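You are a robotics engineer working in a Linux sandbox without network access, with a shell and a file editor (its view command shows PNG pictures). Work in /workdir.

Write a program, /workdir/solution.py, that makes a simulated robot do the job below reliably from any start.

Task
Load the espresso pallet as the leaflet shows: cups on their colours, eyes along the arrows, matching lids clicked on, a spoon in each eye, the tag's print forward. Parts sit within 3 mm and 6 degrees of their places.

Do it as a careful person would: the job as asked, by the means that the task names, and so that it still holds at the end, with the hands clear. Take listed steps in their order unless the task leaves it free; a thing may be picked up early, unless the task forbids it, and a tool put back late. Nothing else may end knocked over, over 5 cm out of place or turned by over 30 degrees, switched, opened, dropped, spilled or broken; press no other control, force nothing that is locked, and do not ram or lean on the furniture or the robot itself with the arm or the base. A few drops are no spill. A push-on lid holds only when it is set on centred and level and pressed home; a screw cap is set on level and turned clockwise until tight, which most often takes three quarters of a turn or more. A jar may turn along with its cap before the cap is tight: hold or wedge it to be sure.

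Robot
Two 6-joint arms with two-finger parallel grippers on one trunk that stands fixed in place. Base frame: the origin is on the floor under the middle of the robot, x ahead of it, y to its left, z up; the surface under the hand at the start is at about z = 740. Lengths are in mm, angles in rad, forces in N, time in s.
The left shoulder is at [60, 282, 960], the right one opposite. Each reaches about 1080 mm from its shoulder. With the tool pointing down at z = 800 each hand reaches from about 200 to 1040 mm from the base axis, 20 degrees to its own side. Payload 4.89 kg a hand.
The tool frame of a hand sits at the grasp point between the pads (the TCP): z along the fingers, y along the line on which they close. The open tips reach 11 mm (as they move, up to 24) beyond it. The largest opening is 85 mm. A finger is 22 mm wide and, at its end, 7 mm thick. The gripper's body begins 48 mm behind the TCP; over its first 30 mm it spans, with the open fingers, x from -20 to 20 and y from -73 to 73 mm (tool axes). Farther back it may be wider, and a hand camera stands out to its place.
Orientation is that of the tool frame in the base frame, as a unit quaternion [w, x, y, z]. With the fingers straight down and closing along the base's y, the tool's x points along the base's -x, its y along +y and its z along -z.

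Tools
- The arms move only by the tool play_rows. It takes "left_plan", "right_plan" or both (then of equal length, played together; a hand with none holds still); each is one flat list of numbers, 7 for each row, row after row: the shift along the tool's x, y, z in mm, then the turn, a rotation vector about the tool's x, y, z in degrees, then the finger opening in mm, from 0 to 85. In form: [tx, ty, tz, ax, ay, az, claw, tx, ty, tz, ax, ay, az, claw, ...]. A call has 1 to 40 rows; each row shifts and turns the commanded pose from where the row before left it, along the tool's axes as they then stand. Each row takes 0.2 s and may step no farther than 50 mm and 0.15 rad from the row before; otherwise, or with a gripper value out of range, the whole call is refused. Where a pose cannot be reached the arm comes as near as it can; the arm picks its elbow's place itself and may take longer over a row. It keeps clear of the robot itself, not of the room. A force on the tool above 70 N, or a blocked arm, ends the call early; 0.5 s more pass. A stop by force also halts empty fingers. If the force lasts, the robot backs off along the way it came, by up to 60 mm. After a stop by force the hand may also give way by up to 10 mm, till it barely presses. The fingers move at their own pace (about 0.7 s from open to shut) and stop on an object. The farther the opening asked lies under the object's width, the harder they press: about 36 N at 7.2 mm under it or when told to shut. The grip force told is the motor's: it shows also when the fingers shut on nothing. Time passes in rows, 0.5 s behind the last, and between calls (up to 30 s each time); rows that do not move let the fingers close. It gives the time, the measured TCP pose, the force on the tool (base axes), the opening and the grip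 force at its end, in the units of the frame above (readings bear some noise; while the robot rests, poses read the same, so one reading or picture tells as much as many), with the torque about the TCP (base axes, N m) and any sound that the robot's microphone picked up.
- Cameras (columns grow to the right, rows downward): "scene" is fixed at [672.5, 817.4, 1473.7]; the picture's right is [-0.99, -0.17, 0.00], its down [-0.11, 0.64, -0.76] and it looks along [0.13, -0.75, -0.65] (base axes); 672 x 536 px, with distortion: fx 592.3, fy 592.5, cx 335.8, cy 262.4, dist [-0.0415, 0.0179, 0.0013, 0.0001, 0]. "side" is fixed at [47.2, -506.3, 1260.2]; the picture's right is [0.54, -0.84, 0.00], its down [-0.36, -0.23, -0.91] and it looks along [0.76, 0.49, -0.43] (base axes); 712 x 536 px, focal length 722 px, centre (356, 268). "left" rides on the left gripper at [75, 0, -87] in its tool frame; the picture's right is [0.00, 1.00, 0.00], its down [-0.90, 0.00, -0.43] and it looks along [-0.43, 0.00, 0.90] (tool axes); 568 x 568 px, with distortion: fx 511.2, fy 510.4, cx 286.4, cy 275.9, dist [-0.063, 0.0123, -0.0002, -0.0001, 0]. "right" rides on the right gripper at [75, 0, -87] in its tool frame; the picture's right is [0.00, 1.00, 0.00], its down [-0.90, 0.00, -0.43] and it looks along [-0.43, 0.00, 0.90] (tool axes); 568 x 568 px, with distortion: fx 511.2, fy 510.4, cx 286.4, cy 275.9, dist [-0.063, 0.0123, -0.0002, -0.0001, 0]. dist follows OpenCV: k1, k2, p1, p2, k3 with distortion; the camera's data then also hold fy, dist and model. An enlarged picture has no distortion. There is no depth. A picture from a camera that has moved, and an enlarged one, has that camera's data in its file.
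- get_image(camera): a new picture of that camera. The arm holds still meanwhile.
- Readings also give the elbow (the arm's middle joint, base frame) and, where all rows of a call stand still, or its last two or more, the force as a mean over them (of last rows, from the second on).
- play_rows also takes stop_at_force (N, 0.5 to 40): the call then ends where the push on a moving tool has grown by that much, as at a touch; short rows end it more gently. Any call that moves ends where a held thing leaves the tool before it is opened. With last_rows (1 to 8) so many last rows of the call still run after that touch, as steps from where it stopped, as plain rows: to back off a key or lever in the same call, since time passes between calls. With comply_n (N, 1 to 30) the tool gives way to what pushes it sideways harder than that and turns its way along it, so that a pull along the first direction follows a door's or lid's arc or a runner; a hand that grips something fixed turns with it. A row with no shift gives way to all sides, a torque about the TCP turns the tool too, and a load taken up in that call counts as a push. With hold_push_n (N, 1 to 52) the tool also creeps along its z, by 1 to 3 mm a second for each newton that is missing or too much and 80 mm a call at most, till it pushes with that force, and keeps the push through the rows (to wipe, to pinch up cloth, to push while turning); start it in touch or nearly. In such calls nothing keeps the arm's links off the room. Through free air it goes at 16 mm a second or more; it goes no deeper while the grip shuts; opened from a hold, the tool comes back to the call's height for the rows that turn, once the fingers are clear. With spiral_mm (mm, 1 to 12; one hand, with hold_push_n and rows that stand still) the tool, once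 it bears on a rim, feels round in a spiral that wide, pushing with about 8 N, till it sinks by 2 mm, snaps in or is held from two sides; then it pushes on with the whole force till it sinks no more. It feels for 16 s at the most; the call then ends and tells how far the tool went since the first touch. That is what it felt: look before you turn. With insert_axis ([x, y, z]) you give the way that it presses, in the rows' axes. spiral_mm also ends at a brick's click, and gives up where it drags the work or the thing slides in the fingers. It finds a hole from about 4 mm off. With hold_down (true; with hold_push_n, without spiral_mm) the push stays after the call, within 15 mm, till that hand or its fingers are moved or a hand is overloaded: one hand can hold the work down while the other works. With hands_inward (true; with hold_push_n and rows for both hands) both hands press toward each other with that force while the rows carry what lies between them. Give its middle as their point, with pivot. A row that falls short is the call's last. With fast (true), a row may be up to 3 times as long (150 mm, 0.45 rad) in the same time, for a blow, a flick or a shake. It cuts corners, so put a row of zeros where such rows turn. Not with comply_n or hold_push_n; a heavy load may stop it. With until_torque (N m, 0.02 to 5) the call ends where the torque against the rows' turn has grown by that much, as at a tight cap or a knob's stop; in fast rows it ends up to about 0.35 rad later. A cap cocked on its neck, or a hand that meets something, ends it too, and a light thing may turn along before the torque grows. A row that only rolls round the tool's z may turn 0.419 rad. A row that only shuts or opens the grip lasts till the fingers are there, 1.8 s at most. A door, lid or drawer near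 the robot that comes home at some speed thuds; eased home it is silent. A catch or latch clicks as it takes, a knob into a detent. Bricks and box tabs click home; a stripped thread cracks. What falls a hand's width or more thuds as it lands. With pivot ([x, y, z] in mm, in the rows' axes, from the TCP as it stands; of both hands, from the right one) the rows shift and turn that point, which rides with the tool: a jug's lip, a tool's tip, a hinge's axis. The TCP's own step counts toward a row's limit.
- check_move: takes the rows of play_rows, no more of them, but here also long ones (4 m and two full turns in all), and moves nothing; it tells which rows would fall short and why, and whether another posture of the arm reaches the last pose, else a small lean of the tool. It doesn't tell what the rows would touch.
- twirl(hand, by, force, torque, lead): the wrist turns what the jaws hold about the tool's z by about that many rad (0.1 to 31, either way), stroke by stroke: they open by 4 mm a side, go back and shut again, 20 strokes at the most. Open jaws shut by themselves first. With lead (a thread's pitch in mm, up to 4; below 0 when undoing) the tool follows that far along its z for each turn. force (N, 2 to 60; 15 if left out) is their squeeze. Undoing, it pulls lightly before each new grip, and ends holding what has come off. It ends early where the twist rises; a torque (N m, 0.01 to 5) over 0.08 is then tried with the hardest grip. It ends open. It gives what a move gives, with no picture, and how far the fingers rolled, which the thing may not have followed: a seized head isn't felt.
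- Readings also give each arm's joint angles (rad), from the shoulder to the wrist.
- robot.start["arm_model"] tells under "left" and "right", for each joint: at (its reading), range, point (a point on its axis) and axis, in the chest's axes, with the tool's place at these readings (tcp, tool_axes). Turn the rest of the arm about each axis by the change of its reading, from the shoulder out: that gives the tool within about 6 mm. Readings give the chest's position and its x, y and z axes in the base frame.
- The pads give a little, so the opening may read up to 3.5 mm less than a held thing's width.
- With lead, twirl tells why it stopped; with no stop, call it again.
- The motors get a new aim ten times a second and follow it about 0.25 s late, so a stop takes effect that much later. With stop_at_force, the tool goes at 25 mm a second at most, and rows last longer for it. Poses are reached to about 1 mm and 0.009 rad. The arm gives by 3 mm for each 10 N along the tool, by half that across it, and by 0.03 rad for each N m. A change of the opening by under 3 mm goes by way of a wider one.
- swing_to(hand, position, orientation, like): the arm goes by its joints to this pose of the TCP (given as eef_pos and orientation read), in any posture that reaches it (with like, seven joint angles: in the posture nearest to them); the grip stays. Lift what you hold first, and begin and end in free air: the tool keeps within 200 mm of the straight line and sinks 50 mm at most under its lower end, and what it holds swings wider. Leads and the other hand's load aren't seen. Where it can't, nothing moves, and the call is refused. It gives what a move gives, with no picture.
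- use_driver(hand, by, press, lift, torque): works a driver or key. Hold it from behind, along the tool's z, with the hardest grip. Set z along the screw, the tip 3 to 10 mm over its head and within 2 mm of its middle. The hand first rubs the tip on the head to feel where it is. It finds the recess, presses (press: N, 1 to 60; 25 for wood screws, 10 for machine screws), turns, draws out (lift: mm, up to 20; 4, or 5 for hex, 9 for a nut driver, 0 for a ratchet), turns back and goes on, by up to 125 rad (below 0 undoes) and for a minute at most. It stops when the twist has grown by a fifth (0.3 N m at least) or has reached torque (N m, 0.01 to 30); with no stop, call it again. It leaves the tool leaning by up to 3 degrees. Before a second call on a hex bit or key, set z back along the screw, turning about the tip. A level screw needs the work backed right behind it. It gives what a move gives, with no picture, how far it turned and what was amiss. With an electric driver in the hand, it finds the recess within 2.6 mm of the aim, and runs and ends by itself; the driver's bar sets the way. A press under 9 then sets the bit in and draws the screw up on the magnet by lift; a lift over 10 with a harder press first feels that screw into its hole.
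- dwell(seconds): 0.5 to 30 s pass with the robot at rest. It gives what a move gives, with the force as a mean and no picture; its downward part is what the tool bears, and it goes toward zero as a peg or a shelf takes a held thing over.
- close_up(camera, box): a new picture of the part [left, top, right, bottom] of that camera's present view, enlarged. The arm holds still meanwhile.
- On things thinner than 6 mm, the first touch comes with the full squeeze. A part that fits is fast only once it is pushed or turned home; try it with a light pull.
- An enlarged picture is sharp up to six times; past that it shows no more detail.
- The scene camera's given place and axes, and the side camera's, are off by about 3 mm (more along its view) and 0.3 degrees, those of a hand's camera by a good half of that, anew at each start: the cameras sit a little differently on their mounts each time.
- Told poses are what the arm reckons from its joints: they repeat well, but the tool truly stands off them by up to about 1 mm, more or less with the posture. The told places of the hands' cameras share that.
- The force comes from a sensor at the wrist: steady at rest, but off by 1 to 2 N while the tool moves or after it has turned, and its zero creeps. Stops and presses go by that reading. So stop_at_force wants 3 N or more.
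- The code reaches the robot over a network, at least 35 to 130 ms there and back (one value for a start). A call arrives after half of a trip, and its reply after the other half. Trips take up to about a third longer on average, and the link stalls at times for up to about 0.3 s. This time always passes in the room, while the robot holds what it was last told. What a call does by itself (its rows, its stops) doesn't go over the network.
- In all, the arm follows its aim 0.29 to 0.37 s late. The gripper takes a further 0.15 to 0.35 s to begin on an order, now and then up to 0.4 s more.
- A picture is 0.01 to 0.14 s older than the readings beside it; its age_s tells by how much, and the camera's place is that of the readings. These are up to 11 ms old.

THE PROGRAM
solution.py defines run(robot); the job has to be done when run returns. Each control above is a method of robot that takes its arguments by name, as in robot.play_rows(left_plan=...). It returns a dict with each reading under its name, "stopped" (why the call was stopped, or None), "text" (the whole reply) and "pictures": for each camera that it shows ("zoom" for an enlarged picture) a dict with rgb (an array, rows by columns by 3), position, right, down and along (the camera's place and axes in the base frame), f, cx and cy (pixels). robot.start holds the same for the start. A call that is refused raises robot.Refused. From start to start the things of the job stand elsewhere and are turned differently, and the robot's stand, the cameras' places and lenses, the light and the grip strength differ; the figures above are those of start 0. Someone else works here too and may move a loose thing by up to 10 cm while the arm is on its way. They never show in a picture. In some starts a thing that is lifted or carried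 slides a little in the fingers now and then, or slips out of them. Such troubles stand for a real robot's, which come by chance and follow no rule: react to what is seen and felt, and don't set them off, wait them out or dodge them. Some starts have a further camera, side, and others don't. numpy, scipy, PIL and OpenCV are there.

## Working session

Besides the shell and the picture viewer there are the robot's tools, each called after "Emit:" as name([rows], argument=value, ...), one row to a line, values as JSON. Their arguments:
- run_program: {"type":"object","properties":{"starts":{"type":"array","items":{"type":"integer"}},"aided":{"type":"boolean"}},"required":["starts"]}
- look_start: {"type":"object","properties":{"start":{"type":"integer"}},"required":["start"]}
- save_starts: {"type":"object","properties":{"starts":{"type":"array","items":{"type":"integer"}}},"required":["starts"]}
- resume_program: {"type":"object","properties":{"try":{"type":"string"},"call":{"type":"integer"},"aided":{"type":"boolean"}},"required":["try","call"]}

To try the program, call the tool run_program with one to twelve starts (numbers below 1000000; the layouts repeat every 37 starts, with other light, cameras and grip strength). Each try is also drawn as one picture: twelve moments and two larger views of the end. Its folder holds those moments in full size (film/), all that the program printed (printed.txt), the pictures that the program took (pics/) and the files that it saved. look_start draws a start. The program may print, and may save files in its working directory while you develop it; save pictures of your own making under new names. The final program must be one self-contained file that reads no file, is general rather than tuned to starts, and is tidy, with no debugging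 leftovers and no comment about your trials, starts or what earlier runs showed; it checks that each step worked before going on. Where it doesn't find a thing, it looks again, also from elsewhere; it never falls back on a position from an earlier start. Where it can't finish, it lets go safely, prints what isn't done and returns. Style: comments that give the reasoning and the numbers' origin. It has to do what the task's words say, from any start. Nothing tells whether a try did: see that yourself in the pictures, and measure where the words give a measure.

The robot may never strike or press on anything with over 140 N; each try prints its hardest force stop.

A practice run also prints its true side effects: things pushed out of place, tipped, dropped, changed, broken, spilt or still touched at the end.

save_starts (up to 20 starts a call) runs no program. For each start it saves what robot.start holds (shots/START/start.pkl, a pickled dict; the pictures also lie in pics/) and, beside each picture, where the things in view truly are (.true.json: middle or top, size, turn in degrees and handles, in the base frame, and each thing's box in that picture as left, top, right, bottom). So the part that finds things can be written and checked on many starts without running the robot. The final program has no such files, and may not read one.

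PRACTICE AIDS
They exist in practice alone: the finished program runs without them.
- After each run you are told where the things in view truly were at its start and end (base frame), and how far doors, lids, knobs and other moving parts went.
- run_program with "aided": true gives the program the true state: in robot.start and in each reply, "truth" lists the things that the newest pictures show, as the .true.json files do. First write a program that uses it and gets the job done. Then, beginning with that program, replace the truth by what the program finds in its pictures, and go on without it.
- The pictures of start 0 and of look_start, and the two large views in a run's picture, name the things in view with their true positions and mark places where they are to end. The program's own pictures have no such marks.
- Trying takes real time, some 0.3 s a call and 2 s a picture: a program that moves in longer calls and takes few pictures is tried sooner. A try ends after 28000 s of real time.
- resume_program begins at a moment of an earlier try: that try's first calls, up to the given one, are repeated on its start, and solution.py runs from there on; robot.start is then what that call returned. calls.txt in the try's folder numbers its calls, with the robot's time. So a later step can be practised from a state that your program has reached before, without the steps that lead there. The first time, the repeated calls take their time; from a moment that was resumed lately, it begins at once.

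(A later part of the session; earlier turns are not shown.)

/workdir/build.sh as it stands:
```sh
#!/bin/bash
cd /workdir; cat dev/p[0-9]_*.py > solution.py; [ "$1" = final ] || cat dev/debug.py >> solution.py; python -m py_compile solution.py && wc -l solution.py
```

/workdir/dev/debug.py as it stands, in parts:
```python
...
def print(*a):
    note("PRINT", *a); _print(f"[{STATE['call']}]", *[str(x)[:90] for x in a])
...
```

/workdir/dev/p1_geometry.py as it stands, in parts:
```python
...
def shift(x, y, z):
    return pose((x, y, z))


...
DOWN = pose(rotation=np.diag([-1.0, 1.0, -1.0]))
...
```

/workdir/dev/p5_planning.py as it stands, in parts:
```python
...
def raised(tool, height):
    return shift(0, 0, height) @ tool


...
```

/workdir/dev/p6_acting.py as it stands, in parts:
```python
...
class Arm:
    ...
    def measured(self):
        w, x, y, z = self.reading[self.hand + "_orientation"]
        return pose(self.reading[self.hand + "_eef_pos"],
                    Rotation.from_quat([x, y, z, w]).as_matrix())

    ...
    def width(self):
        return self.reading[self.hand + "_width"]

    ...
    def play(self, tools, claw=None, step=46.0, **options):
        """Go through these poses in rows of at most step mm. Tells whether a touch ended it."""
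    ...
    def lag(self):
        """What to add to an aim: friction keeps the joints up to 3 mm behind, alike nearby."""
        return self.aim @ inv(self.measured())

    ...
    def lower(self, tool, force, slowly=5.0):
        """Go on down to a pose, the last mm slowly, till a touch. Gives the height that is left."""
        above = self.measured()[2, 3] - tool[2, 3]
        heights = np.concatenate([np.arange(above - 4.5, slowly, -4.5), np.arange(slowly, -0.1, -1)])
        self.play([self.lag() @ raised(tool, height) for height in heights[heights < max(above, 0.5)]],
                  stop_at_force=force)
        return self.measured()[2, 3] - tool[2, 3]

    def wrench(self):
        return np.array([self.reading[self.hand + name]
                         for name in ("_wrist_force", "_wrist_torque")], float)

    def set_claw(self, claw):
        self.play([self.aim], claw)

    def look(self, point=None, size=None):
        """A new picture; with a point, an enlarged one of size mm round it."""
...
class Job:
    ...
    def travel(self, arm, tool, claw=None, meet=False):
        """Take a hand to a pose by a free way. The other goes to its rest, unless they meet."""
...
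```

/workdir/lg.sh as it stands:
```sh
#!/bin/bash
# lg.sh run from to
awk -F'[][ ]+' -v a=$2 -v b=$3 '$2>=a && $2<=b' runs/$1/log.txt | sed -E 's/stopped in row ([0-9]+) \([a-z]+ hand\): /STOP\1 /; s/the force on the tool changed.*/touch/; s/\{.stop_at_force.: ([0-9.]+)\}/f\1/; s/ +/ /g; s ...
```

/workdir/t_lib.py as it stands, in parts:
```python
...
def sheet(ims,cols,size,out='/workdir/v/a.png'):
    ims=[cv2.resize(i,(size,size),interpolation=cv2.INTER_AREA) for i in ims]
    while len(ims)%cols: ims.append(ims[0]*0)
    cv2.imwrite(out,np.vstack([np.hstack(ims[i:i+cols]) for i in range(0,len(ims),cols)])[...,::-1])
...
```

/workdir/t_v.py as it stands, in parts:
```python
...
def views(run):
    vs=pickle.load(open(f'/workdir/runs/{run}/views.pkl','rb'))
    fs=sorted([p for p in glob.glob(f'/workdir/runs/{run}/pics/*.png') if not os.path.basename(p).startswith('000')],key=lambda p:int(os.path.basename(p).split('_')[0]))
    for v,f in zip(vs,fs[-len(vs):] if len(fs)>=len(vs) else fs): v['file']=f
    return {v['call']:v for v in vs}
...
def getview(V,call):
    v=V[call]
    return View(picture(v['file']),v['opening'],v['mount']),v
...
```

```bash
cd /workdir && ./lg.sh 016_start48 0 70 | cut -c1-140
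```

```text
[0 0.0] mounts [array([0., 0., 0.]), array([0., 0., 0.])]
[0 0.0] LOAD blue spoon
[1 471.1] l 12 c85.0 -> [625.7 139.7 977.4] Tq [-6. -7. -6.] w 84.8 F [-0.7 0.5 0.2] 
[2 471.1] spot_fallen blue spoon 0.83 [643.2 73.1 737.2] h-141.3 T84.1 | err [-2.4 1.4 -1.2] yaw -179.3 trueT 88 cpu 14.7
[3 487.9] l 11 c85.0 -> [559. 88.7 838.8] Tq [5. -10. 5.] w 84.8 F [0.2 0.1 -1.7] 
[4 487.9] refind_fallen blue spoon 0.59 [644.1 72.8 741.4] h-140.4 T91.3 | err [-2.2 0.7 -1.3] yaw -178.4 trueT 88 cpu 0.6
[4 487.9] track blue spoon True [644.1 72.8 741.4] h-140.4 T91.3 share 0.13 | err [-2.2 0.7 -1.3] yaw -178.4 trueT 88 misfit 
[4 487.9] plan_floor_grip ('left', 22, 180) cpu 0.1
[5 492.4] l 14 c17.0 -> [629.4 89.5 819. ] Tq [-10. -7. -10.] w 17.6 F [-0.8 0.7 1.2] 
[6 492.4] refind_fallen blue spoon 0.46 [644.8 71.9 740.5] h-141.6 T90.2 | err [-0.9 0.3 -1.6] yaw -179.6 trueT 88 cpu 0.6
[6 492.4] track blue spoon True [644.8 71.9 740.5] h-141.6 T90.2 share 0.50 | err [-0.9 0.3 -1.6] yaw -179.6 trueT 88 misfit 
[7 494.4] l 3 c17.0 -> [631.1 89.1 783.1] Tq [-11. -6. -9.] w 17.6 F [-0.9 0.8 1.1] 
[8 497.3] l 11 c17.0 f3 -> [631.4 89.2 763.4] Tq [2. -4. -1.] w 17.6 F [-0.2 -0.1 0.4] STOP11 touch
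[8 497.3] lowered: off [0.2 0.1 1.9] lag before [-0.8 -0.2 -0.9]
[9 498.2] l 1 c17.0 -> [631.4 89.3 763.4] Tq [-7. -2. 0.] w 17.6 F [-0.1 0.5 0.5] 
[10 499.6] l 1 c0.0 -> [631.1 89.1 765.9] Tq [3. 5. 0.] w 0.0 F [-0.3 0.3 2.9] STOP1 the force on the tool passed its limit at 70 N (the rea
[10 499.6] PRINT blue spoon: STOP1 the force on the tool passed its limit at 70 N (the readings are from after the stop); the commanded pose
[11 500.6] l 3 c0.0 -> [631.8 89.1 776. ] Tq [3. -2. -1.] w 0.0 F [0. -0.3 -0.5] STOP3 the held thing left the tool; the commanded pose is n
[11 500.6] PRINT FAILED STOP3 the held thing left the tool; the commanded pose is now the measured one
[11 500.6] LOAD red spoon
[12 504.7] l 16 c0.0 -> [348.4 290.2 1037.6] Tq [0. 13. 7.] w 0.0 F [1.4 0. -1.8] 
[13 508.1] r 13 c85.0 -> [626.3 -139.6 977. ] Tq [2. 2. -2.] w 85.3 F [0.2 -0.2 -0.9] 
[14 508.1] spot_fallen red spoon 0.61 [774.3 -153.1 749.1] h174.3 T92.5 | err [1.6 -0.2 -2.4] yaw 179.3 trueT 88 cpu 15.6
[15 527.0] r 11 c85.0 -> [749.1 -174.6 845.6] Tq [27. -13. -7.] w 85.3 F [-0.1 -0.3 -3. ] 
[16 527.0] refind_fallen red spoon 0.55 [772.4 -153.3 751.6] h174.2 T91.9 | err [-0.3 -0.5 0.5] yaw 179.2 trueT 88 cpu 0.6
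[16 527.0] track red spoon True [772.4 -153.3 751.6] h174.2 T91.9 share 0.54 | err [-0.3 -0.5 0.5] yaw 179.2 trueT 88 misfit 
[16 527.0] plan_floor_grip ('right', 22, 0) cpu 0.1
[17 530.4] r 9 c17.0 -> [775.1 -131.7 827.8] Tq [15. 13. -10.] w 17.3 F [1.2 -0.8 -2.7] 
[18 530.4] refind_fallen red spoon 0.46 [772.3 -153.7 751.4] h174.0 T91.8 | err [-0.2 -0.9 0.3] yaw 179.0 trueT 88 cpu 0.7
[18 530.4] track red spoon True [772.3 -153.7 751.4] h174.0 T91.8 share 0.71 | err [-0.2 -0.9 0.3] yaw 179.0 trueT 88 misfit 
[19 532.5] r 3 c17.0 -> [774.8 -131.6 790.9] Tq [16. 14. -7.] w 17.3 F [1.3 -1. -3.1] 
[20 535.4] r 11 c17.0 f3 -> [774.7 -131.7 772.1] Tq [1. 1. 0.] w 17.3 F [-0.1 0. 0.5] STOP11 touch
[20 535.4] lowered: off [0.2 0.1 2.6] lag before [0.8 -0. -0.3]
[21 536.4] r 1 c17.0 -> [774.7 -131.8 772.1] Tq [2. -1. 0.] w 17.3 F [-0.3 -0.2 -0.1] 
[22 537.7] r 1 c0.0 -> [774.8 -131.8 772.1] Tq [-3. 1. 0.] w 5.9 F [-0.1 0.2 0. ] 
[23 539.0] r 3 c0.0 -> [774.1 -131.7 826.1] Tq [6. -4. -3.] w 5.9 F [-0.3 -0.4 -0.5] 
[24 539.0] hold red spoon moved [-0.9 -0. 0.7] [0.2 1.4 0.2] share 0.76 | err [-0.5 -0.3 0. ] yaw -85.0 trueT 90
[24 539.0] plan_meeting [670.9 -56.6 898.4] h-119.8 T133.4 cpu 0.0
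[25 542.5] r 13 c0.0 -> [671. -57. 898.1] Tq [-8. -12. -14.] w 5.9 F [-1.1 1.1 -0.2] 
[26 547.1] l 16 c20.0 -> [738.9 63.5 1001.6] Tq [-9. -5. -9.] w 20.0 F [0.4 0. 0.1] 
[27 548.6] l 4 c20.0 -> [712.2 16.5 949.8] Tq [-3. -6. -10.] w 20.0 F [0.7 0.1 0.8] 
[28 548.6] see_offered share 0.71 moved [-0. -2.5 -1. ] h179.3 T4.5 | err [-0.9 -0.1 -0.9] yaw -0.0 trueT 43 cpu 0.1
[29 550.0] l 2 c20.0 -> [704.7 4.5 942.2] Tq [-8. -3. -10.] w 20.0 F [0.9 0.6 0.8] 
[30 550.9] l 1 c20.0 -> [705. 5.3 942.6] Tq [-8. -5. -9.] w 20.0 F [0.6 0.3 0.4] 
[31 551.8] l 1 c20.0 -> [705. 5.2 942.7] Tq [-7. -2. -11.] w 20.0 F [0.9 0.3 0.4] 
[32 554.2] l 8 c20.0 f5 -> [694.7 -12.8 920.2] Tq [-6. 2. 2.] w 20.0 F [0.2 0.6 0.1] 
[33 555.7] l 1 c0.0 -> [694.8 -12.7 920.1] Tq [3. -6. 4.] w 4.9 F [0. 0.5 0.4] 
[34 557.0] r 1 c17.0 -> [670.9 -57.1 898.3] Tq [-5. -22. -20.] w 16.7 F [-1.8 0.9 -0.5] 
[35 559.2] r 7 c17.0 -> [627.3 -132.3 979.9] Tq [-9. -16. -21.] w 16.7 F [-1.5 1.2 -0.2] 
[35 559.2] HANDED red spoon w 4.9
[36 563.5] r 18 c17.0 -> [350.4 -291.1 1038.8] Tq [-17. -17. 6.] w 16.7 F [-1.5 1.1 2.6] 
[37 569.4] l 25 c0.0 -> [779.7 97.8 908.1] Tq [0. -16. -6.] w 4.9 F [-2.1 0.6 1.4] 
[38 569.4] hold red spoon moved [0.7 0.2 0.1] [-0. 0.3 -0. ] share 0.85 | err [0.3 0.9 -2.1] yaw -0.6 trueT 1
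[38 569.4] goal red spoon shift [-0.5 -0.8 -1.1] turn 0.7 | err [-0.8 0.7 -1.1] yaw 0.4 trueT 0
[39 570.9] l 2 c0.0 -> [779.5 97.9 896.1] Tq [-6. -17. -6.] w 4.9 F [-2.3 1. 1.9] 
[40 570.9] hold red spoon moved [-0.4 0. -0.1] [-0.2 0.6 0. ] share 0.76 | err [0.6 -0.4 -2. ] yaw -0.6 trueT 1
[40 570.9] goal red spoon shift [-0.5 -1.3 -1. ] turn 0.7 | err [-0.7 0.2 -1. ] yaw 0.4 trueT 0
[41 572.0] l 1 c0.0 -> [780.9 97.7 892.2] Tq [-7. -20. -5.] w 4.9 F [-2.4 1. 1.3] 
[42 573.0] l 1 c0.0 -> [781.1 97.5 893.7] Tq [-6. -14. -6.] w 4.9 F [-2.1 0.9 1.4] 
[43 573.9] l 1 c0.0 -> [781. 97. 892.4] Tq [-5. -17. -6.] w 4.9 F [-2.1 0.9 1.3] 
[44 576.2] l 8 c0.0 f3 -> [780.5 97.7 885.4] Tq [8. -1. 1.] w 4.9 F [-0.2 -0.5 0.4] 
[44 576.2] lowered: off [-0.4 0.2 0.5] lag before [-1.6 -1.3 -0.2]
[45 578.2] l 6 c0.0 f7 -> [781.5 97.7 862.9] Tq [1. 0. -1.] w 4.9 F [0. -0.1 0.2] 
[45 578.2] lowered: off [0.6 0.2 -0. ] lag before [-2. -1.1 0.2]
[46 579.5] l 1 c12.0 -> [781.5 97.7 862.9] Tq [2. 3. 0.] w 11.9 F [0.1 -0.1 -0.1] 
[47 581.0] l 4 c12.0 -> [780.6 97.8 916.6] Tq [-7. 7. -2.] w 11.9 F [0.5 0.5 -0.3] 
[48 582.8] l 1 c70.0 -> [780.6 97.8 916.5] Tq [-5. 3. -2.] w 69.9 F [0.2 0.3 -0.7] 
[49 582.8] track red spoon True [779.6 98. 773. ] h179.6 T0.8 share 0.96 | err [-1.1 0.3 -1. ] yaw 0.6 trueT 0 misfit [1.5 0.8]
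[49 582.8] INSPECT red spoon [0.5 0.8] ok
[49 582.8] LOAD orange spoon
[50 589.7] l 29 c70.0 -> [347.7 290.3 1037.1] Tq [15. 23. 17.] w 69.9 F [2.6 -1. -3.7] 
[51 594.5] r 16 c85.0 -> [773.8 -160.5 977.1] Tq [-14. -16. 5.] w 85.3 F [-1.3 0.8 2. ] 
[52 594.5] spot_fallen orange spoon 0.81 [791.9 -152.9 758.9] h145.7 T94.5 | err [-2.1 -2.3 6.2] yaw 179.7 trueT 88 cpu 15.5
[53 613.6] r 18 c85.0 -> [825.2 -186.1 853.8] Tq [1. -15. -12.] w 85.3 F [-1.2 0.7 -0.9] 
[54 613.6] refind_fallen orange spoon 0.52 [795.4 -152.2 751.5] h147.1 T92.8 | err [0.5 -0.9 -0.2] yaw -178.9 trueT 88 cpu 0.6
[54 613.6] track orange spoon True [795.4 -152.2 751.5] h147.1 T92.8 share 0.44 | err [0.5 -0.9 -0.2] yaw -178.9 trueT 88 misfit 
[54 613.6] plan_floor_grip ('right', 22, 0) cpu 0.1
[55 617.7] r 13 c17.0 -> [808.4 -133.6 828. ] Tq [-8. 0. 2.] w 16.5 F [-0.2 0.6 0.6] 
[56 617.7] refind_fallen orange spoon 0.54 [794.2 -151.9 749.9] h145.8 T91.3 | err [-0.1 -0.9 -0.9] yaw 179.8 trueT 88 cpu 0.8
[56 617.7] track orange spoon True [794.2 -151.9 749.9] h145.8 T91.3 share 0.34 | err [-0.1 -0.9 -0.9] yaw 179.8 trueT 88 misfit 
[57 620.0] r 3 c17.0 -> [806.6 -133.4 790.8] Tq [-5. -3. 2.] w 16.5 F [-0.4 0.2 0.4] 
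[58 622.9] r 11 c17.0 f3 -> [806.6 -133.8 772.2] Tq [0. -3. 1.] w 16.5 F [-0.1 0.1 0.7] STOP11 touch
[58 622.9] lowered: off [-0. -0.1 2.7] lag before [1. 0.4 -0.2]
[59 623.8] r 1 c17.0 -> [806.7 -133.8 772.2] Tq [2. -2. 0.] w 16.5 F [-0.1 -0.2 0.5] 
[60 625.2] r 1 c0.0 -> [806.7 -133.8 772.3] Tq [-2. -1. 0.] w 5.9 F [0. 0.1 0.5] 
[61 626.5] r 3 c0.0 -> [806.2 -133.8 825.7] Tq [0. -2. -1.] w 5.9 F [-0.2 0.1 -0.5] 
[62 626.5] hold orange spoon moved [-0.8 -0. -0.1] [0.2 0.3 0.2] share 0.67 | err [-0. -0.9 -0.7] yaw 177.4 trueT 88
[62 626.5] plan_meeting [670.9 -56.6 899.2] h-119.8 T134.2 cpu 0.0
[63 630.0] r 13 c0.0 -> [671.7 -56.9 899.3] Tq [7. -23. -18.] w 5.9 F [-1.3 0.8 -1.4] 
[64 634.8] l 16 c20.0 -> [737.8 60. 1003.6] Tq [-15. 18. -20.] w 20.0 F [2.7 -0.5 -1.4] 
[64 634.8] PRINT orange spoon: the hand fell short of its pose
[65 634.8] hold orange spoon moved [-0.5 0. 0.8] [-0. 0.7 -0. ] share 0.76 | err [0.8 1.2 -0. ] yaw 179.5 trueT 43
[65 634.8] plan_meeting [670.5 -57.4 899.2] h-119.8 T133.9 cpu 0.0
[66 638.9] l 16 c20.0 -> [350.7 290.4 1040.2] Tq [18. 26. 19.] w 20.0 F [2.8 -1.2 -3.7] 
[67 640.0] r 2 c0.0 -> [671.8 -58.1 899.3] Tq [4. -19. -18.] w 5.9 F [-1.3 0.8 -1.1] 
[68 644.0] l 16 c20.0 -> [743.3 63.7 1002. ] Tq [-15. 11. -15.] w 20.0 F [1.9 -0.6 -1.4] 
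[69 645.3] l 3 c20.0 -> [715.4 17.3 950.3] Tq [-18. 16. -17.] w 20.0 F [2.4 -0.3 -1.4] 
[70 645.3] see_offered share 0.82 moved [0.1 -1.6 -0.3] h-179.9 T4.6 | err [0.1 0.6 -0.4] yaw 0.5 trueT 42 cpu 0.1
```

```bash
cd /workdir && ./lg.sh 016_start48 70 232 | grep -vE "^\[ ?[0-9]+ [0-9.]+\] [lr] |lowered|hold |goal " | cut -c1-140; ./lg.sh 016_start48 191 196;  ./lg.sh 016_start48 210 216
```

```text
[70 645.3] see_offered share 0.82 moved [0.1 -1.6 -0.3] h-179.9 T4.6 | err [0.1 0.6 -0.4] yaw 0.5 trueT 42 cpu 0.1
[77 655.8] HANDED orange spoon w 4.9
[91 677.8] track orange spoon True [714.4 -113.8 752.1] h-1.6 T1.3 share 0.84 | err [0.3 0.4 0.1] yaw -1.6 trueT 0 misfit 
[91 677.8] INSPECT orange spoon [163.9 1.3] NOT OK
[91 677.8] PLAN orange spoon right final [869.9 -68.1 791. ] h0.1 T0.0 lean 5/5 cost 0.0
[94 687.6] track orange spoon True [715. -114.5 752.1] h-2.0 T1.8 share 0.81 | err [0.7 -0.6 0.1] yaw -2.0 trueT 0 misfit 
[111 711.0] track orange spoon True [872. -67. 774.3] h1.1 T0.9 share 0.98 | err [-0.3 -0.4 0.3] yaw 0.1 trueT 0 misfit [1.9 0.9]
[111 711.0] INSPECT orange spoon [0.8 0.9] ok
[111 711.0] LOAD yellow spoon
[113 714.4] spot_fallen yellow spoon 0.18 [819.1 -27.8 768. ] h56.9 T80.3 | err [-57.1 4.9 -35.1] yaw 55.9 trueT 0 cpu 16.2
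[115 734.5] spot_fallen yellow spoon 0.27 [726.5 -112.3 770.8] h112.6 T94.8 | err [-113.4 -31.8 -41.2] yaw 111.6 trueT 0 cpu 17.8
[117 755.0] refind_fallen yellow spoon 0.18 [729.4 -99.9 760.8] h160.4 T94.3 | err [-110.5 -19.3 -50.9] yaw 159.4 trueT 0 cpu 0.8
[117 755.0] track yellow spoon False None share 0.58 misfit 
[119 760.8] spot_fallen yellow spoon 0.20 [648.5 -247.1 752.1] h-145.9 T76.6 | err [29.6 -139. 13.2] yaw -25.9 trueT 83 cpu 18.1
[121 782.9] spot_fallen yellow spoon 0.13 [878.9 -70.8 746.6] h165.9 T83.3 | err [25.4 25.7 -58.3] yaw 164.9 trueT 0 cpu 15.5
[123 800.3] spot_fallen yellow spoon 0.43 [602.1 -101.3 748.5] h-10.2 T93.3 | err [1.5 3. -0.5] yaw 109.8 trueT 83 cpu 15.3
[125 818.1] refind_fallen yellow spoon 0.32 [600.9 -104.5 742.4] h154.7 T80.7 | err [-0.8 -0. 1. ] yaw -85.3 trueT 83 cpu 0.6
[125 818.1] track yellow spoon False None share 0.38 misfit 
[127 821.8] spot_fallen yellow spoon 0.60 [601.1 -105.5 735.8] h-132.5 T76.1 | err [-0.2 -1.9 -2.8] yaw -12.5 trueT 83 cpu 16.1
[129 840.1] refind_fallen yellow spoon 0.34 [599.5 -105. 742.8] h168.2 T83.9 | err [-0.6 -1.1 -0.4] yaw -71.8 trueT 83 cpu 0.6
[129 840.1] track yellow spoon False None share 0.38 misfit 
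[131 844.2] spot_fallen yellow spoon 0.16 [932.7 -326.2 742.9] h-69.3 T84.4 | err [26.1 -254.8 -62.8] yaw -70.3 trueT 0 cpu 14.6
[133 861.3] spot_fallen yellow spoon 0.13 [882.5 28. 779.8] h-161.6 T91.6 | err [-24.4 93.3 -30.2] yaw -162.6 trueT 0 cpu 15.6
[136 885.8] spot_fallen yellow spoon 0.42 [746.3 198. 751.6] h-66.5 T82.2 | err [-35.3 134.7 -52.6] yaw 114.5 trueT 0 cpu 14.7
[138 902.9] refind_fallen yellow spoon 0.10 [745.4 197.2 754.4] h5.7 T90.4 | err [-35.9 134.2 -54.9] yaw -173.3 trueT 0 cpu 0.6
[138 902.9] track yellow spoon False None share 0.45 misfit 
[140 906.1] spot_fallen yellow spoon 0.31 [687. 201.5 756.3] h-17.0 T88.0 | err [64.4 139.5 15.6] yaw -56.0 trueT 88 cpu 14.5
[142 924.0] refind_fallen yellow spoon 0.30 [685.4 201.6 757.2] h170.3 T98.2 | err [66.1 139.1 10.2] yaw 131.3 trueT 88 cpu 0.6
[142 924.0] track yellow spoon False None share 0.68 misfit 
[144 929.1] spot_fallen yellow spoon 0.25 [676.6 358.8 750.4] h161.1 T83.7 | err [89.3 259.4 12.2] yaw 122.1 trueT 88 cpu 14.7
[147 950.9] spot_fallen yellow spoon 0.37 [888.2 -107.6 766.6] h-103.0 T87.1 | err [-17.8 -32.4 -40.7] yaw -104.0 trueT 0 cpu 17.1
[149 971.0] refind_fallen yellow spoon 0.13 [892.5 -88.9 757.8] h-131.6 T86.7 | err [-14.4 -19.9 -49.1] yaw -132.6 trueT 0 cpu 0.6
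[149 971.0] track yellow spoon False None share 0.75 misfit 
[151 975.7] spot_fallen yellow spoon 0.63 [601.3 -108.8 747.4] h-115.1 T84.9 | err [-0. -4.2 3.5] yaw 4.9 trueT 83 cpu 17.0
[153 995.5] refind_fallen yellow spoon 0.37 [599.9 -102.4 747. ] h-107.9 T87.3 | err [0.6 1.1 1.6] yaw 12.1 trueT 83 cpu 0.7
[153 995.5] track yellow spoon True [599.9 -102.4 747. ] h-107.9 T87.3 share 0.53 | err [0.6 1.1 1.6] yaw 12.1 trueT 83 misfit 
[153 995.5] plan_floor_grip ('right', 22, 0) cpu 0.2
[155 999.0] refind_fallen yellow spoon 0.38 [602.1 -102.1 748.3] h69.3 T91.8 | err [1.6 2.2 0.2] yaw -170.7 trueT 83 cpu 0.7
[155 999.0] track yellow spoon True [602.1 -102.1 748.3] h69.3 T91.8 share 0.34 | err [1.6 2.2 0.2] yaw -170.7 trueT 83 misfit 
[161 1007.7] plan_meeting [673.1 -2.9 894.6] h-119.9 T133.9 cpu 0.0
[165 1016.9] see_offered share 0.64 moved [-5.1 1.2 -0.1] h1.2 T9.6 | err [0.8 1.4 3.1] yaw 1.9 trueT 37 cpu 0.1
[171 1026.1] HANDED yellow spoon w 5.1
[185 1052.6] track yellow spoon True [779.6 -66.3 772.8] h0.6 T0.8 share 0.98 | err [-0.2 0.2 -1.2] yaw -0.4 trueT 0 misfit [1.7 0.8]
[185 1052.6] INSPECT yellow spoon [1.1 0.8] ok
[185 1052.6] LOAD tag
[189 1061.9] track tag False None share 0.10 misfit 
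[189 1061.9] spot_fallen tag 0.41 [707.5 215.5 752.4] h-106.5 T90.2 | err [-2.5 0.7 3.4] yaw -107.5 trueT 90 cpu 7.3
[191 1074.0] refind_fallen tag 0.69 [708.9 214.6 749. ] h74.5 T90.0 | err [-1.1 -0.1 0. ] yaw 73.5 trueT 90 cpu 0.2
[191 1074.0] track tag True [708.9 214.6 749. ] h74.5 T90.0 share 0.50 | err [-1.1 -0.1 0. ] yaw 73.5 trueT 90 misfit 
[191 1074.0] plan_floor_grip None cpu 0.0
[191 1074.0] plan_drag ('left', '[726.9 214.9 774.8] h180.0 T180.0', array([65., 0., 0.])) cpu 0.4
[196 1088.3] PRINT tag: it lay too close to something and was drawn away
[199 1092.8] spot_fallen tag 0.69 [708.1 214.9 750.6] h46.0 T86.6 | err [-1.9 0.4 2.7] yaw 45.0 trueT 90 cpu 8.3
[201 1105.1] refind_fallen tag 0.69 [708.7 214.2 748.9] h49.0 T89.9 | err [-1.3 -0.4 -0.1] yaw 48.0 trueT 90 cpu 0.2
[201 1105.1] track tag True [708.7 214.2 748.9] h49.0 T89.9 share 0.62 | err [-1.3 -0.4 -0.1] yaw 48.0 trueT 90 misfit 
[201 1105.1] plan_floor_grip None cpu 0.0
[201 1105.1] plan_drag ('left', '[726.7 214.6 774.7] h180.0 T180.0', array([65., 0., 0.])) cpu 0.5
[206 1119.8] PRINT tag: it lay too close to something and was drawn away
[211 1127.4] track tag True [694.4 235.7 747.1] h-0.1 T0.4 share 0.52 | err [-33.7 20.6 16.1] yaw -1.1 trueT 90 misfit 
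[211 1127.4] PLAN tag left final [719. 15.8 768. ] h-0.1 T0.0 lean 10/10 cost 0.0
[213 1129.8] track tag True [694.3 235.8 746.9] h-0.0 T4.3 share 0.67 | err [-35. 20.8 15.9] yaw -1.0 trueT 90 misfit 
[216 1135.5] PRINT tag: the fingers missed it
[222 1143.9] track tag False None share 0.12 misfit 
[222 1143.9] spot_fallen tag 0.54 [712.1 213.8 746.3] h-165.1 T95.6 | err [2. -1.2 -4.5] yaw -166.1 trueT 90 cpu 8.1
[224 1155.7] refind_fallen tag 0.59 [709.4 216.7 749.7] h-86.8 T89.8 | err [-0.6 1.7 0.7] yaw -87.8 trueT 90 cpu 0.2
[224 1155.7] track tag True [709.4 216.7 749.7] h-86.8 T89.8 share 0.38 | err [-0.6 1.7 0.7] yaw -87.8 trueT 90 misfit 
[224 1155.7] plan_floor_grip None cpu 0.0
[224 1155.7] plan_drag ('left', '[727.4 216.7 775.5] h180.0 T180.0', array([65., 0., 0.])) cpu 0.5
[229 1169.5] PRINT tag: it lay too close to something and was drawn away
[191 1074.0] refind_fallen tag 0.69 [708.9 214.6 749. ] h74.5 T90.0 | err [-1.1 -0.1 0. ] yaw 73.5 trueT 90 cpu 0.2
[191 1074.0] track tag True [708.9 214.6 749. ] h74.5 T90.0 share 0.50 | err [-1.1 -0.1 0. ] yaw 73.5 trueT 90 misfit 
[191 1074.0] plan_floor_grip None cpu 0.0
[191 1074.0] plan_drag ('left', '[726.9 214.9 774.8] h180.0 T180.0', array([65., 0., 0.])) cpu 0.4
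[192 1079.8] l 21 c0.0 -> [726.3 212.7 828.8] Tq [8. 30. 17.] w 0.0 F [3.1 -0.7 -3. ] 
[193 1080.9] l 2 c0.0 -> [726.8 215.4 792.7] Tq [18. 33. 17.] w 0.0 F [3.4 -1.3 -2.4] 
[194 1083.8] l 17 c0.0 f3 -> [726.9 214.5 774. ] Tq [5. 0. 0.] w 0.0 F [0.1 -0.3 0.5] STOP12 touch
[194 1083.8] lowered: off [0. -0.4 7.2] lag before [-0.7 -2.1 -0.2]
[195 1087.0] l 12 c0.0 -> [791.6 213.2 773. ] Tq [1. -8. 0.] w 0.0 F [-0.5 -0.2 -0.2] 
[196 1088.3] l 3 c0.0 -> [792.5 213.2 827.7] Tq [-2. 0. -1.] w 0.0 F [-0.1 0.2 -1. ] 
[196 1088.3] PRINT tag: it lay too close to something and was drawn away
[210 1127.4] l 12 c85.0 -> [644.5 230.3 848.7] Tq [-4. -8. -1.] w 84.8 F [0.5 0.7 -1.4] 
[211 1127.4] track tag True [694.4 235.7 747.1] h-0.1 T0.4 share 0.52 | err [-33.7 20.6 16.1] yaw -1.1 trueT 90 misfit 
[211 1127.4] PLAN tag left final [719. 15.8 768. ] h-0.1 T0.0 lean 10/10 cost 0.0
[212 1129.8] l 8 c66.0 -> [694.2 233.4 840.2] Tq [-2. 7. -1.] w 65.9 F [0.6 0.1 -0.5] 
[213 1129.8] track tag True [694.3 235.8 746.9] h-0.0 T4.3 share 0.67 | err [-35. 20.8 15.9] yaw -1.0 trueT 90 misfit 
[214 1130.9] l 1 c66.0 -> [690.6 236. 825.6] Tq [-3. 5. 1.] w 65.9 F [0.5 0.3 -0.2] 
[215 1133.8] l 11 c66.0 f6 -> [691.9 235.8 784.9] Tq [-1. -4. 0.] w 65.9 F [-0.3 0. 0.2] 
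[215 1133.8] lowered: off [1. 0. -0.5] lag before [0. -2. 0.6]
[216 1135.5] l 1 c0.0 -> [691.9 235.8 784.9] Tq [1. -6. 0.] w 0.0 F [-0.4 -0.1 0. ] 
[216 1135.5] PRINT tag: the fingers missed it
```

```bash
cd /workdir && cat > s3.py <<'E'
def test(job):
    b = job.bench; arm = job.arms["left"]; arm.claw = 17
    for p in b.spoons + [b.tag]: p.frame = None
    for w in (13, 10, 7, 4, 0):
        try: arm.set_claw(w)
        except Setback as e: print(e)
        if w in (10, 4): arm.look(arm.aim[:3, 3] - 22 * Z, 70)
    try: arm.play([raised(arm.aim, 30)], step=10)
    except Setback as e: print(e)
    arm.look(arm.aim[:3, 3] - 22 * Z, 100)
    arm.play([raised(arm.aim, -25)], step=10); arm.set_claw(20); arm.play([raised(arm.aim, 80)])
    tool = shift(729, 215, 775.3) @ DOWN
    job.travel(arm, raised(tool, 50), 0)
    arm.play([arm.lag() @ raised(tool, 15)])
    arm.lower(raised(tool, -8), 3, slowly=14)
    arm.play([arm.aim] * 3 + [shift(40, 0, 0) @ arm.aim], step=5, hold_push_n=6)
    arm.aim = arm.measured()
    arm.play([raised(arm.aim, 60)]); arm.set_claw(70); arm.look()
E
python mk.py 010_start48 170 s3.py
```

```text
2235 solution.py
```

Emit:
resume_program(try="016_start48", call=238, aided=true)

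```text
start 48: the program ran to its end; ended at 530 s after 19 calls; force stops 0; side effects: none; picture: runs/017_start48/film.png
truly, at the start (base frame, mm): espresso cup middle [825.0, 171.0, 779.0], turned -8.0 degrees; tasting spoon middle [715.0, -115.0, 787.0], turned -90.0 degrees; espresso cup middle [892.0, 406.0, 759.0], turned 163.0 degrees; tasting spoon middle [715.0, -165.0, 787.0], turned -90.0 degrees; espresso cup middle [675.0, 379.0, 771.0], turned 55.0 degrees; tasting spoon middle [715.0, -215.0, 787.0], turned -90.0 degrees; espresso cup middle [996.0, 308.0, 771.0], turned -114.0 degrees; tasting spoon middle [715.0, -265.0, 787.0], turned -90.0 degrees; batch tag middle [700.0, 235.0, 766.0], turned -90.0 degrees; espresso lid middle [604.0, -175.0, 747.0], turned 151.0 degrees; espresso lid middle [784.0, -394.0, 747.0], turned -15.0 degrees; espresso lid middle [929.0, -143.0, 755.0], turned -7.0 degrees; espresso lid middle [887.0, -303.0, 755.0], turned 93.0 degrees; espresso pallet middle [815.0, 15.0, 765.0], turned -90.0 degrees; cup set board middle [800.0, 15.0, 768.0], turned -90.0 degrees
truly, at the end (base frame, mm): espresso cup middle [871.0, 69.0, 799.0], turned 90.0 degrees; tasting spoon middle [623.0, 98.0, 742.0], turned -55.0 degrees; espresso cup middle [871.0, -39.0, 799.0], turned -90.0 degrees; tasting spoon middle [618.0, -74.0, 747.0], turned 150.0 degrees; espresso cup middle [781.0, 68.0, 799.0], turned 89.0 degrees; tasting spoon middle [814.0, -122.0, 750.0], turned -124.0 degrees; espresso cup middle [781.0, -40.0, 799.0], turned -90.0 degrees; tasting spoon middle [776.0, -118.0, 750.0], turned -95.0 degrees; batch tag middle [726.0, 215.0, 749.0], turned -89.0 degrees; espresso lid middle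 [871.0, 61.0, 829.0], turned -164.0 degrees; espresso lid middle [871.0, -30.0, 829.0], turned 30.0 degrees; espresso lid middle [781.0, 60.0, 829.0], turned 7.0 degrees; espresso lid middle [781.0, -31.0, 829.0], turned 108.0 degrees; espresso pallet middle [815.0, 15.0, 765.0], turned -90.0 degrees; cup set board middle [800.0, 15.0, 768.0], turned -90.0 degrees; cup pallet leaflet middle [1096.0, -36.0, 873.0], turned -89.0 degrees
[8] stopped in row 3 (left hand): the held thing left the tool; the commanded pose is now the 
calls 19 t 530.2 cpu 1
```

```bash
cd /workdir && ./lg.sh 017_start48 0 20; python - <<'E'
from t_v import *
V=views('017_start48'); sheet([(getview(V,c)[0].image**.7*255).astype(np.uint8) for c in V],4,480)
E
```

```text
[0 0.0] mounts [array([0., 0., 0.]), array([0., 0., 0.])]
[1 499.6] l 1 c13.0 -> [631.4 89.2 763.7] Tq [1. 1. -1.] w 13.5 F [0.1 -0.1 0.1] 
[2 501.2] l 1 c10.0 -> [631.4 89.2 763.7] Tq [-4. 1. 0.] w 10.5 F [0.1 0.2 0.3] 
[4 502.9] l 1 c7.0 -> [631.4 89.2 763.7] Tq [-4. -3. -1.] w 6.5 F [-0.2 0.3 -0.2] 
[5 504.6] l 1 c4.0 -> [631.4 89.2 763.7] Tq [-5. 5. 0.] w 11.1 F [0.4 0.3 0.1] 
[7 510.4] l 1 c0.0 -> [631.4 89.2 764.1] Tq [4. 9. -2.] w 5.9 F [0.3 -0.2 1. ] 
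[8 511.6] l 3 c0.0 -> [631.4 89. 779.1] Tq [-1. 1. 0.] w 0.0 F [0.1 0.1 0.3] STOP3 the held thing left the tool; the commanded pose is now the measure
[8 511.6] PRINT STOP3 the held thing left the tool; the commanded pose is now the measured one
[10 513.0] l 3 c0.0 -> [631.6 88.9 765.4] Tq [26. 22. 3.] w 0.0 F [-5.6 2. 25.8] 
[11 515.2] l 1 c20.0 -> [631.7 88.7 765.8] Tq [-3. -5. -1.] w 20.0 F [-0.3 0.2 -0.1] 
[12 516.3] l 2 c20.0 -> [631.1 89. 834.2] Tq [-7. 1. -2.] w 20.0 F [0.1 0.5 -0.8] 
[13 520.3] l 16 c0.0 -> [729.2 215.3 826.4] Tq [9. 7. 8.] w 0.0 F [1. -0.6 -1.3] 
[14 521.2] l 1 c0.0 -> [728.2 214.2 789.4] Tq [5. 10. 8.] w 0.0 F [1.1 -0.4 -1.5] 
[15 524.2] l 16 c0.0 f3 -> [729.8 214.9 774.3] Tq [-1. -4. -1.] w 0.0 F [-0.1 0.2 0.8] STOP12 touch
[15 524.2] lowered: off [0.8 -0.1 7. ] lag before [-0.5 -0.3 0.2]
[16 527.4] l 12 c0.0 {'hold_push_n': 6} -> [768.2 214.9 771.2] Tq [-4. -6. -1.] w 0.0 F [-3.8 0.2 2.9] 
[17 528.5] l 2 c0.0 -> [768.9 215. 830.2] Tq [-6. -4. -1.] w 0.0 F [-0.3 0.5 -0.9] 
[18 530.2] l 1 c70.0 -> [768.9 214.9 830.5] Tq [-6. -2. -2.] w 70.5 F [-0.1 0.4 -0.7] 
```

View /workdir/v/a.png

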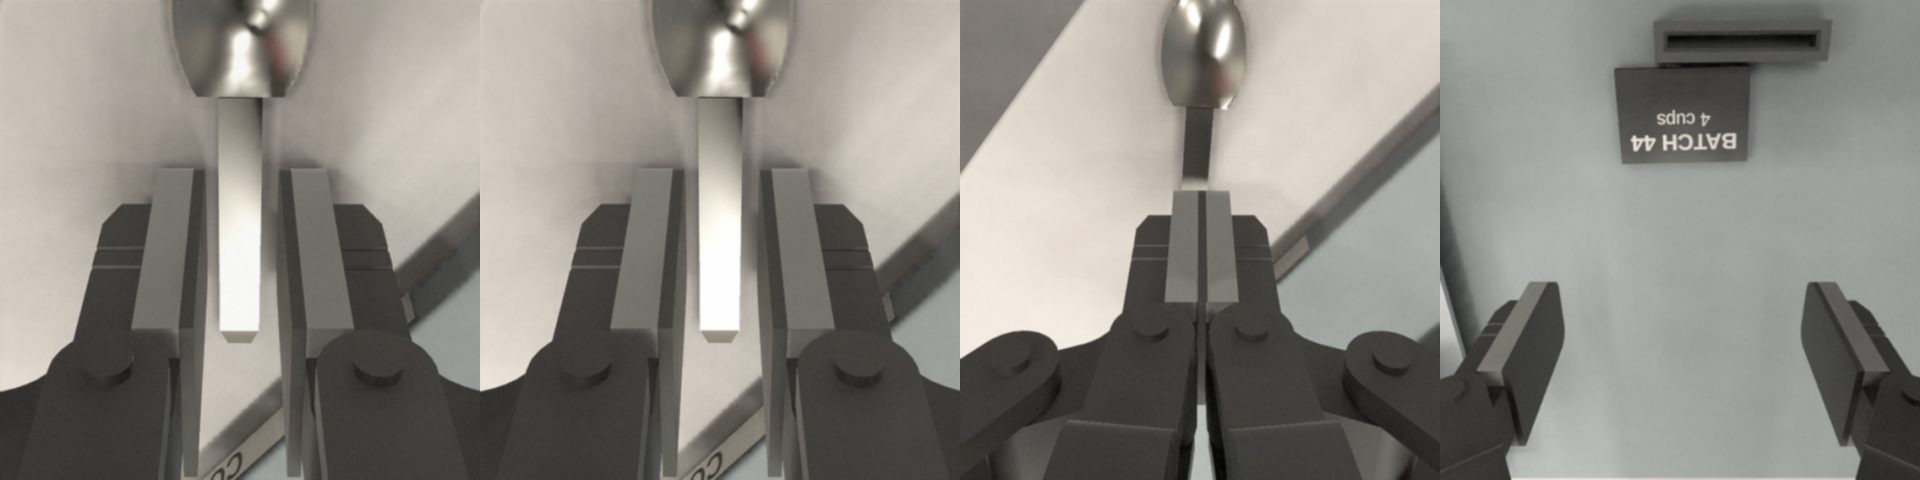

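```bash
cd /workdir && cat > s3.py <<'E'
def test(job):
    b = job.bench; arm = job.arms["left"]; arm.claw = 17
    base = arm.aim
    arm.play([raised(base, 15)])
    for along, press, opening in [(0, 0, 17), (0, 2.5, 17), (9, 0, 17), (9, 2.5, 17), (35, 0, 32), (0, 0, 17), (0, 2.5, 17), (9, 0, 17), (-9, 0, 17), (-9, 2.5, 17)]:
        tool = base @ shift(along, 0, 0)
        try:
            arm.play([raised(tool, 15)], opening)
            arm.lower(raised(tool, -4), 3, slowly=7)
            arm.play([raised(arm.aim, -press)])
            z0, f0 = arm.measured()[2, 3], arm.wrench()[0, 2]
            arm.set_claw(0); w = arm.width(); z1, f1 = arm.measured()[2, 3], arm.wrench()[0, 2]
            arm.play([raised(arm.aim, 40)], step=20)
            arm.play([raised(arm.aim, 0)] * 5)
            print(along, press, f"z {z0:.1f} {z1:.1f} F {f0:.1f} {f1:.1f} w", w, arm.width())
            arm.play([raised(base @ shift(along, 0, 0), 2.5)], step=10)
        except Setback as e: print(along, press, e)
        arm.set_claw(opening); arm.play([raised(tool, 15)])
E
python mk.py 010_start48 170 s3.py
```

```text
2235 solution.py
```

Emit:
resume_program(try="016_start48", call=238, aided=true)

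```text
start 48: the program ran to its end; ended at 616 s after 85 calls; force stops 0; side effects: none; picture: runs/018_start48/film.png
truly, at the start (base frame, mm): espresso cup middle [825.0, 171.0, 779.0], turned -8.0 degrees; tasting spoon middle [715.0, -115.0, 787.0], turned -90.0 degrees; espresso cup middle [892.0, 406.0, 759.0], turned 163.0 degrees; tasting spoon middle [715.0, -165.0, 787.0], turned -90.0 degrees; espresso cup middle [675.0, 379.0, 771.0], turned 55.0 degrees; tasting spoon middle [715.0, -215.0, 787.0], turned -90.0 degrees; espresso cup middle [996.0, 308.0, 771.0], turned -114.0 degrees; tasting spoon middle [715.0, -265.0, 787.0], turned -90.0 degrees; batch tag middle [700.0, 235.0, 766.0], turned -90.0 degrees; espresso lid middle [604.0, -175.0, 747.0], turned 151.0 degrees; espresso lid middle [784.0, -394.0, 747.0], turned -15.0 degrees; espresso lid middle [929.0, -143.0, 755.0], turned -7.0 degrees; espresso lid middle [887.0, -303.0, 755.0], turned 93.0 degrees; espresso pallet middle [815.0, 15.0, 765.0], turned -90.0 degrees; cup set board middle [800.0, 15.0, 768.0], turned -90.0 degrees
truly, at the end (base frame, mm): espresso cup middle [871.0, 69.0, 799.0], turned 90.0 degrees; tasting spoon middle [624.0, 98.0, 742.0], turned -52.0 degrees; espresso cup middle [871.0, -39.0, 799.0], turned -90.0 degrees; tasting spoon middle [618.0, -74.0, 747.0], turned 150.0 degrees; espresso cup middle [781.0, 68.0, 799.0], turned 89.0 degrees; tasting spoon middle [814.0, -122.0, 750.0], turned -124.0 degrees; espresso cup middle [781.0, -40.0, 799.0], turned -90.0 degrees; tasting spoon middle [776.0, -118.0, 750.0], turned -95.0 degrees; batch tag middle [728.0, 215.0, 749.0], turned -89.0 degrees; espresso lid middle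 [871.0, 61.0, 829.0], turned -164.0 degrees; espresso lid middle [871.0, -30.0, 829.0], turned 30.0 degrees; espresso lid middle [781.0, 60.0, 829.0], turned 7.0 degrees; espresso lid middle [781.0, -31.0, 829.0], turned 108.0 degrees; cup set board middle [800.0, 15.0, 768.0], turned -90.0 degrees; espresso pallet middle [815.0, 15.0, 765.0], turned -90.0 degrees
[6] 0 0 stopped in row 2 (left hand): the held thing left the tool; the commanded pose is now the 
[13] 0 2.5 stopped in row 3 (left hand): the held thing left the tool; the commanded pose is now the 
[21] 9 0 z 765.9 766.2 F 0.6 1.3 w 0.0 0.0
[30] 9 2.5 z 763.7 763.7 F 5.6 7.6 w 5.9 5.9
[39] 35 0 z 762.8 763.5 F 0.3 2.9 w 18.9 18.9
[48] 0 0 z 763.6 763.7 F 0.4 0.9 w 5.9 5.9
[57] 0 2.5 z 763.6 763.6 F 5.1 7.6 w 5.9 5.9
[66] 9 0 z 763.6 763.7 F 0.5 0.0 w 5.9 5.9
[74] -9 0 stopped in row 3 (left hand): the held thing left the tool; the commanded pose is now the 
[82] -9 2.5 z 763.4 763.4 F 5.4 7.4 w 5.9 5.9
calls 85 t 616.1 cpu 1
```

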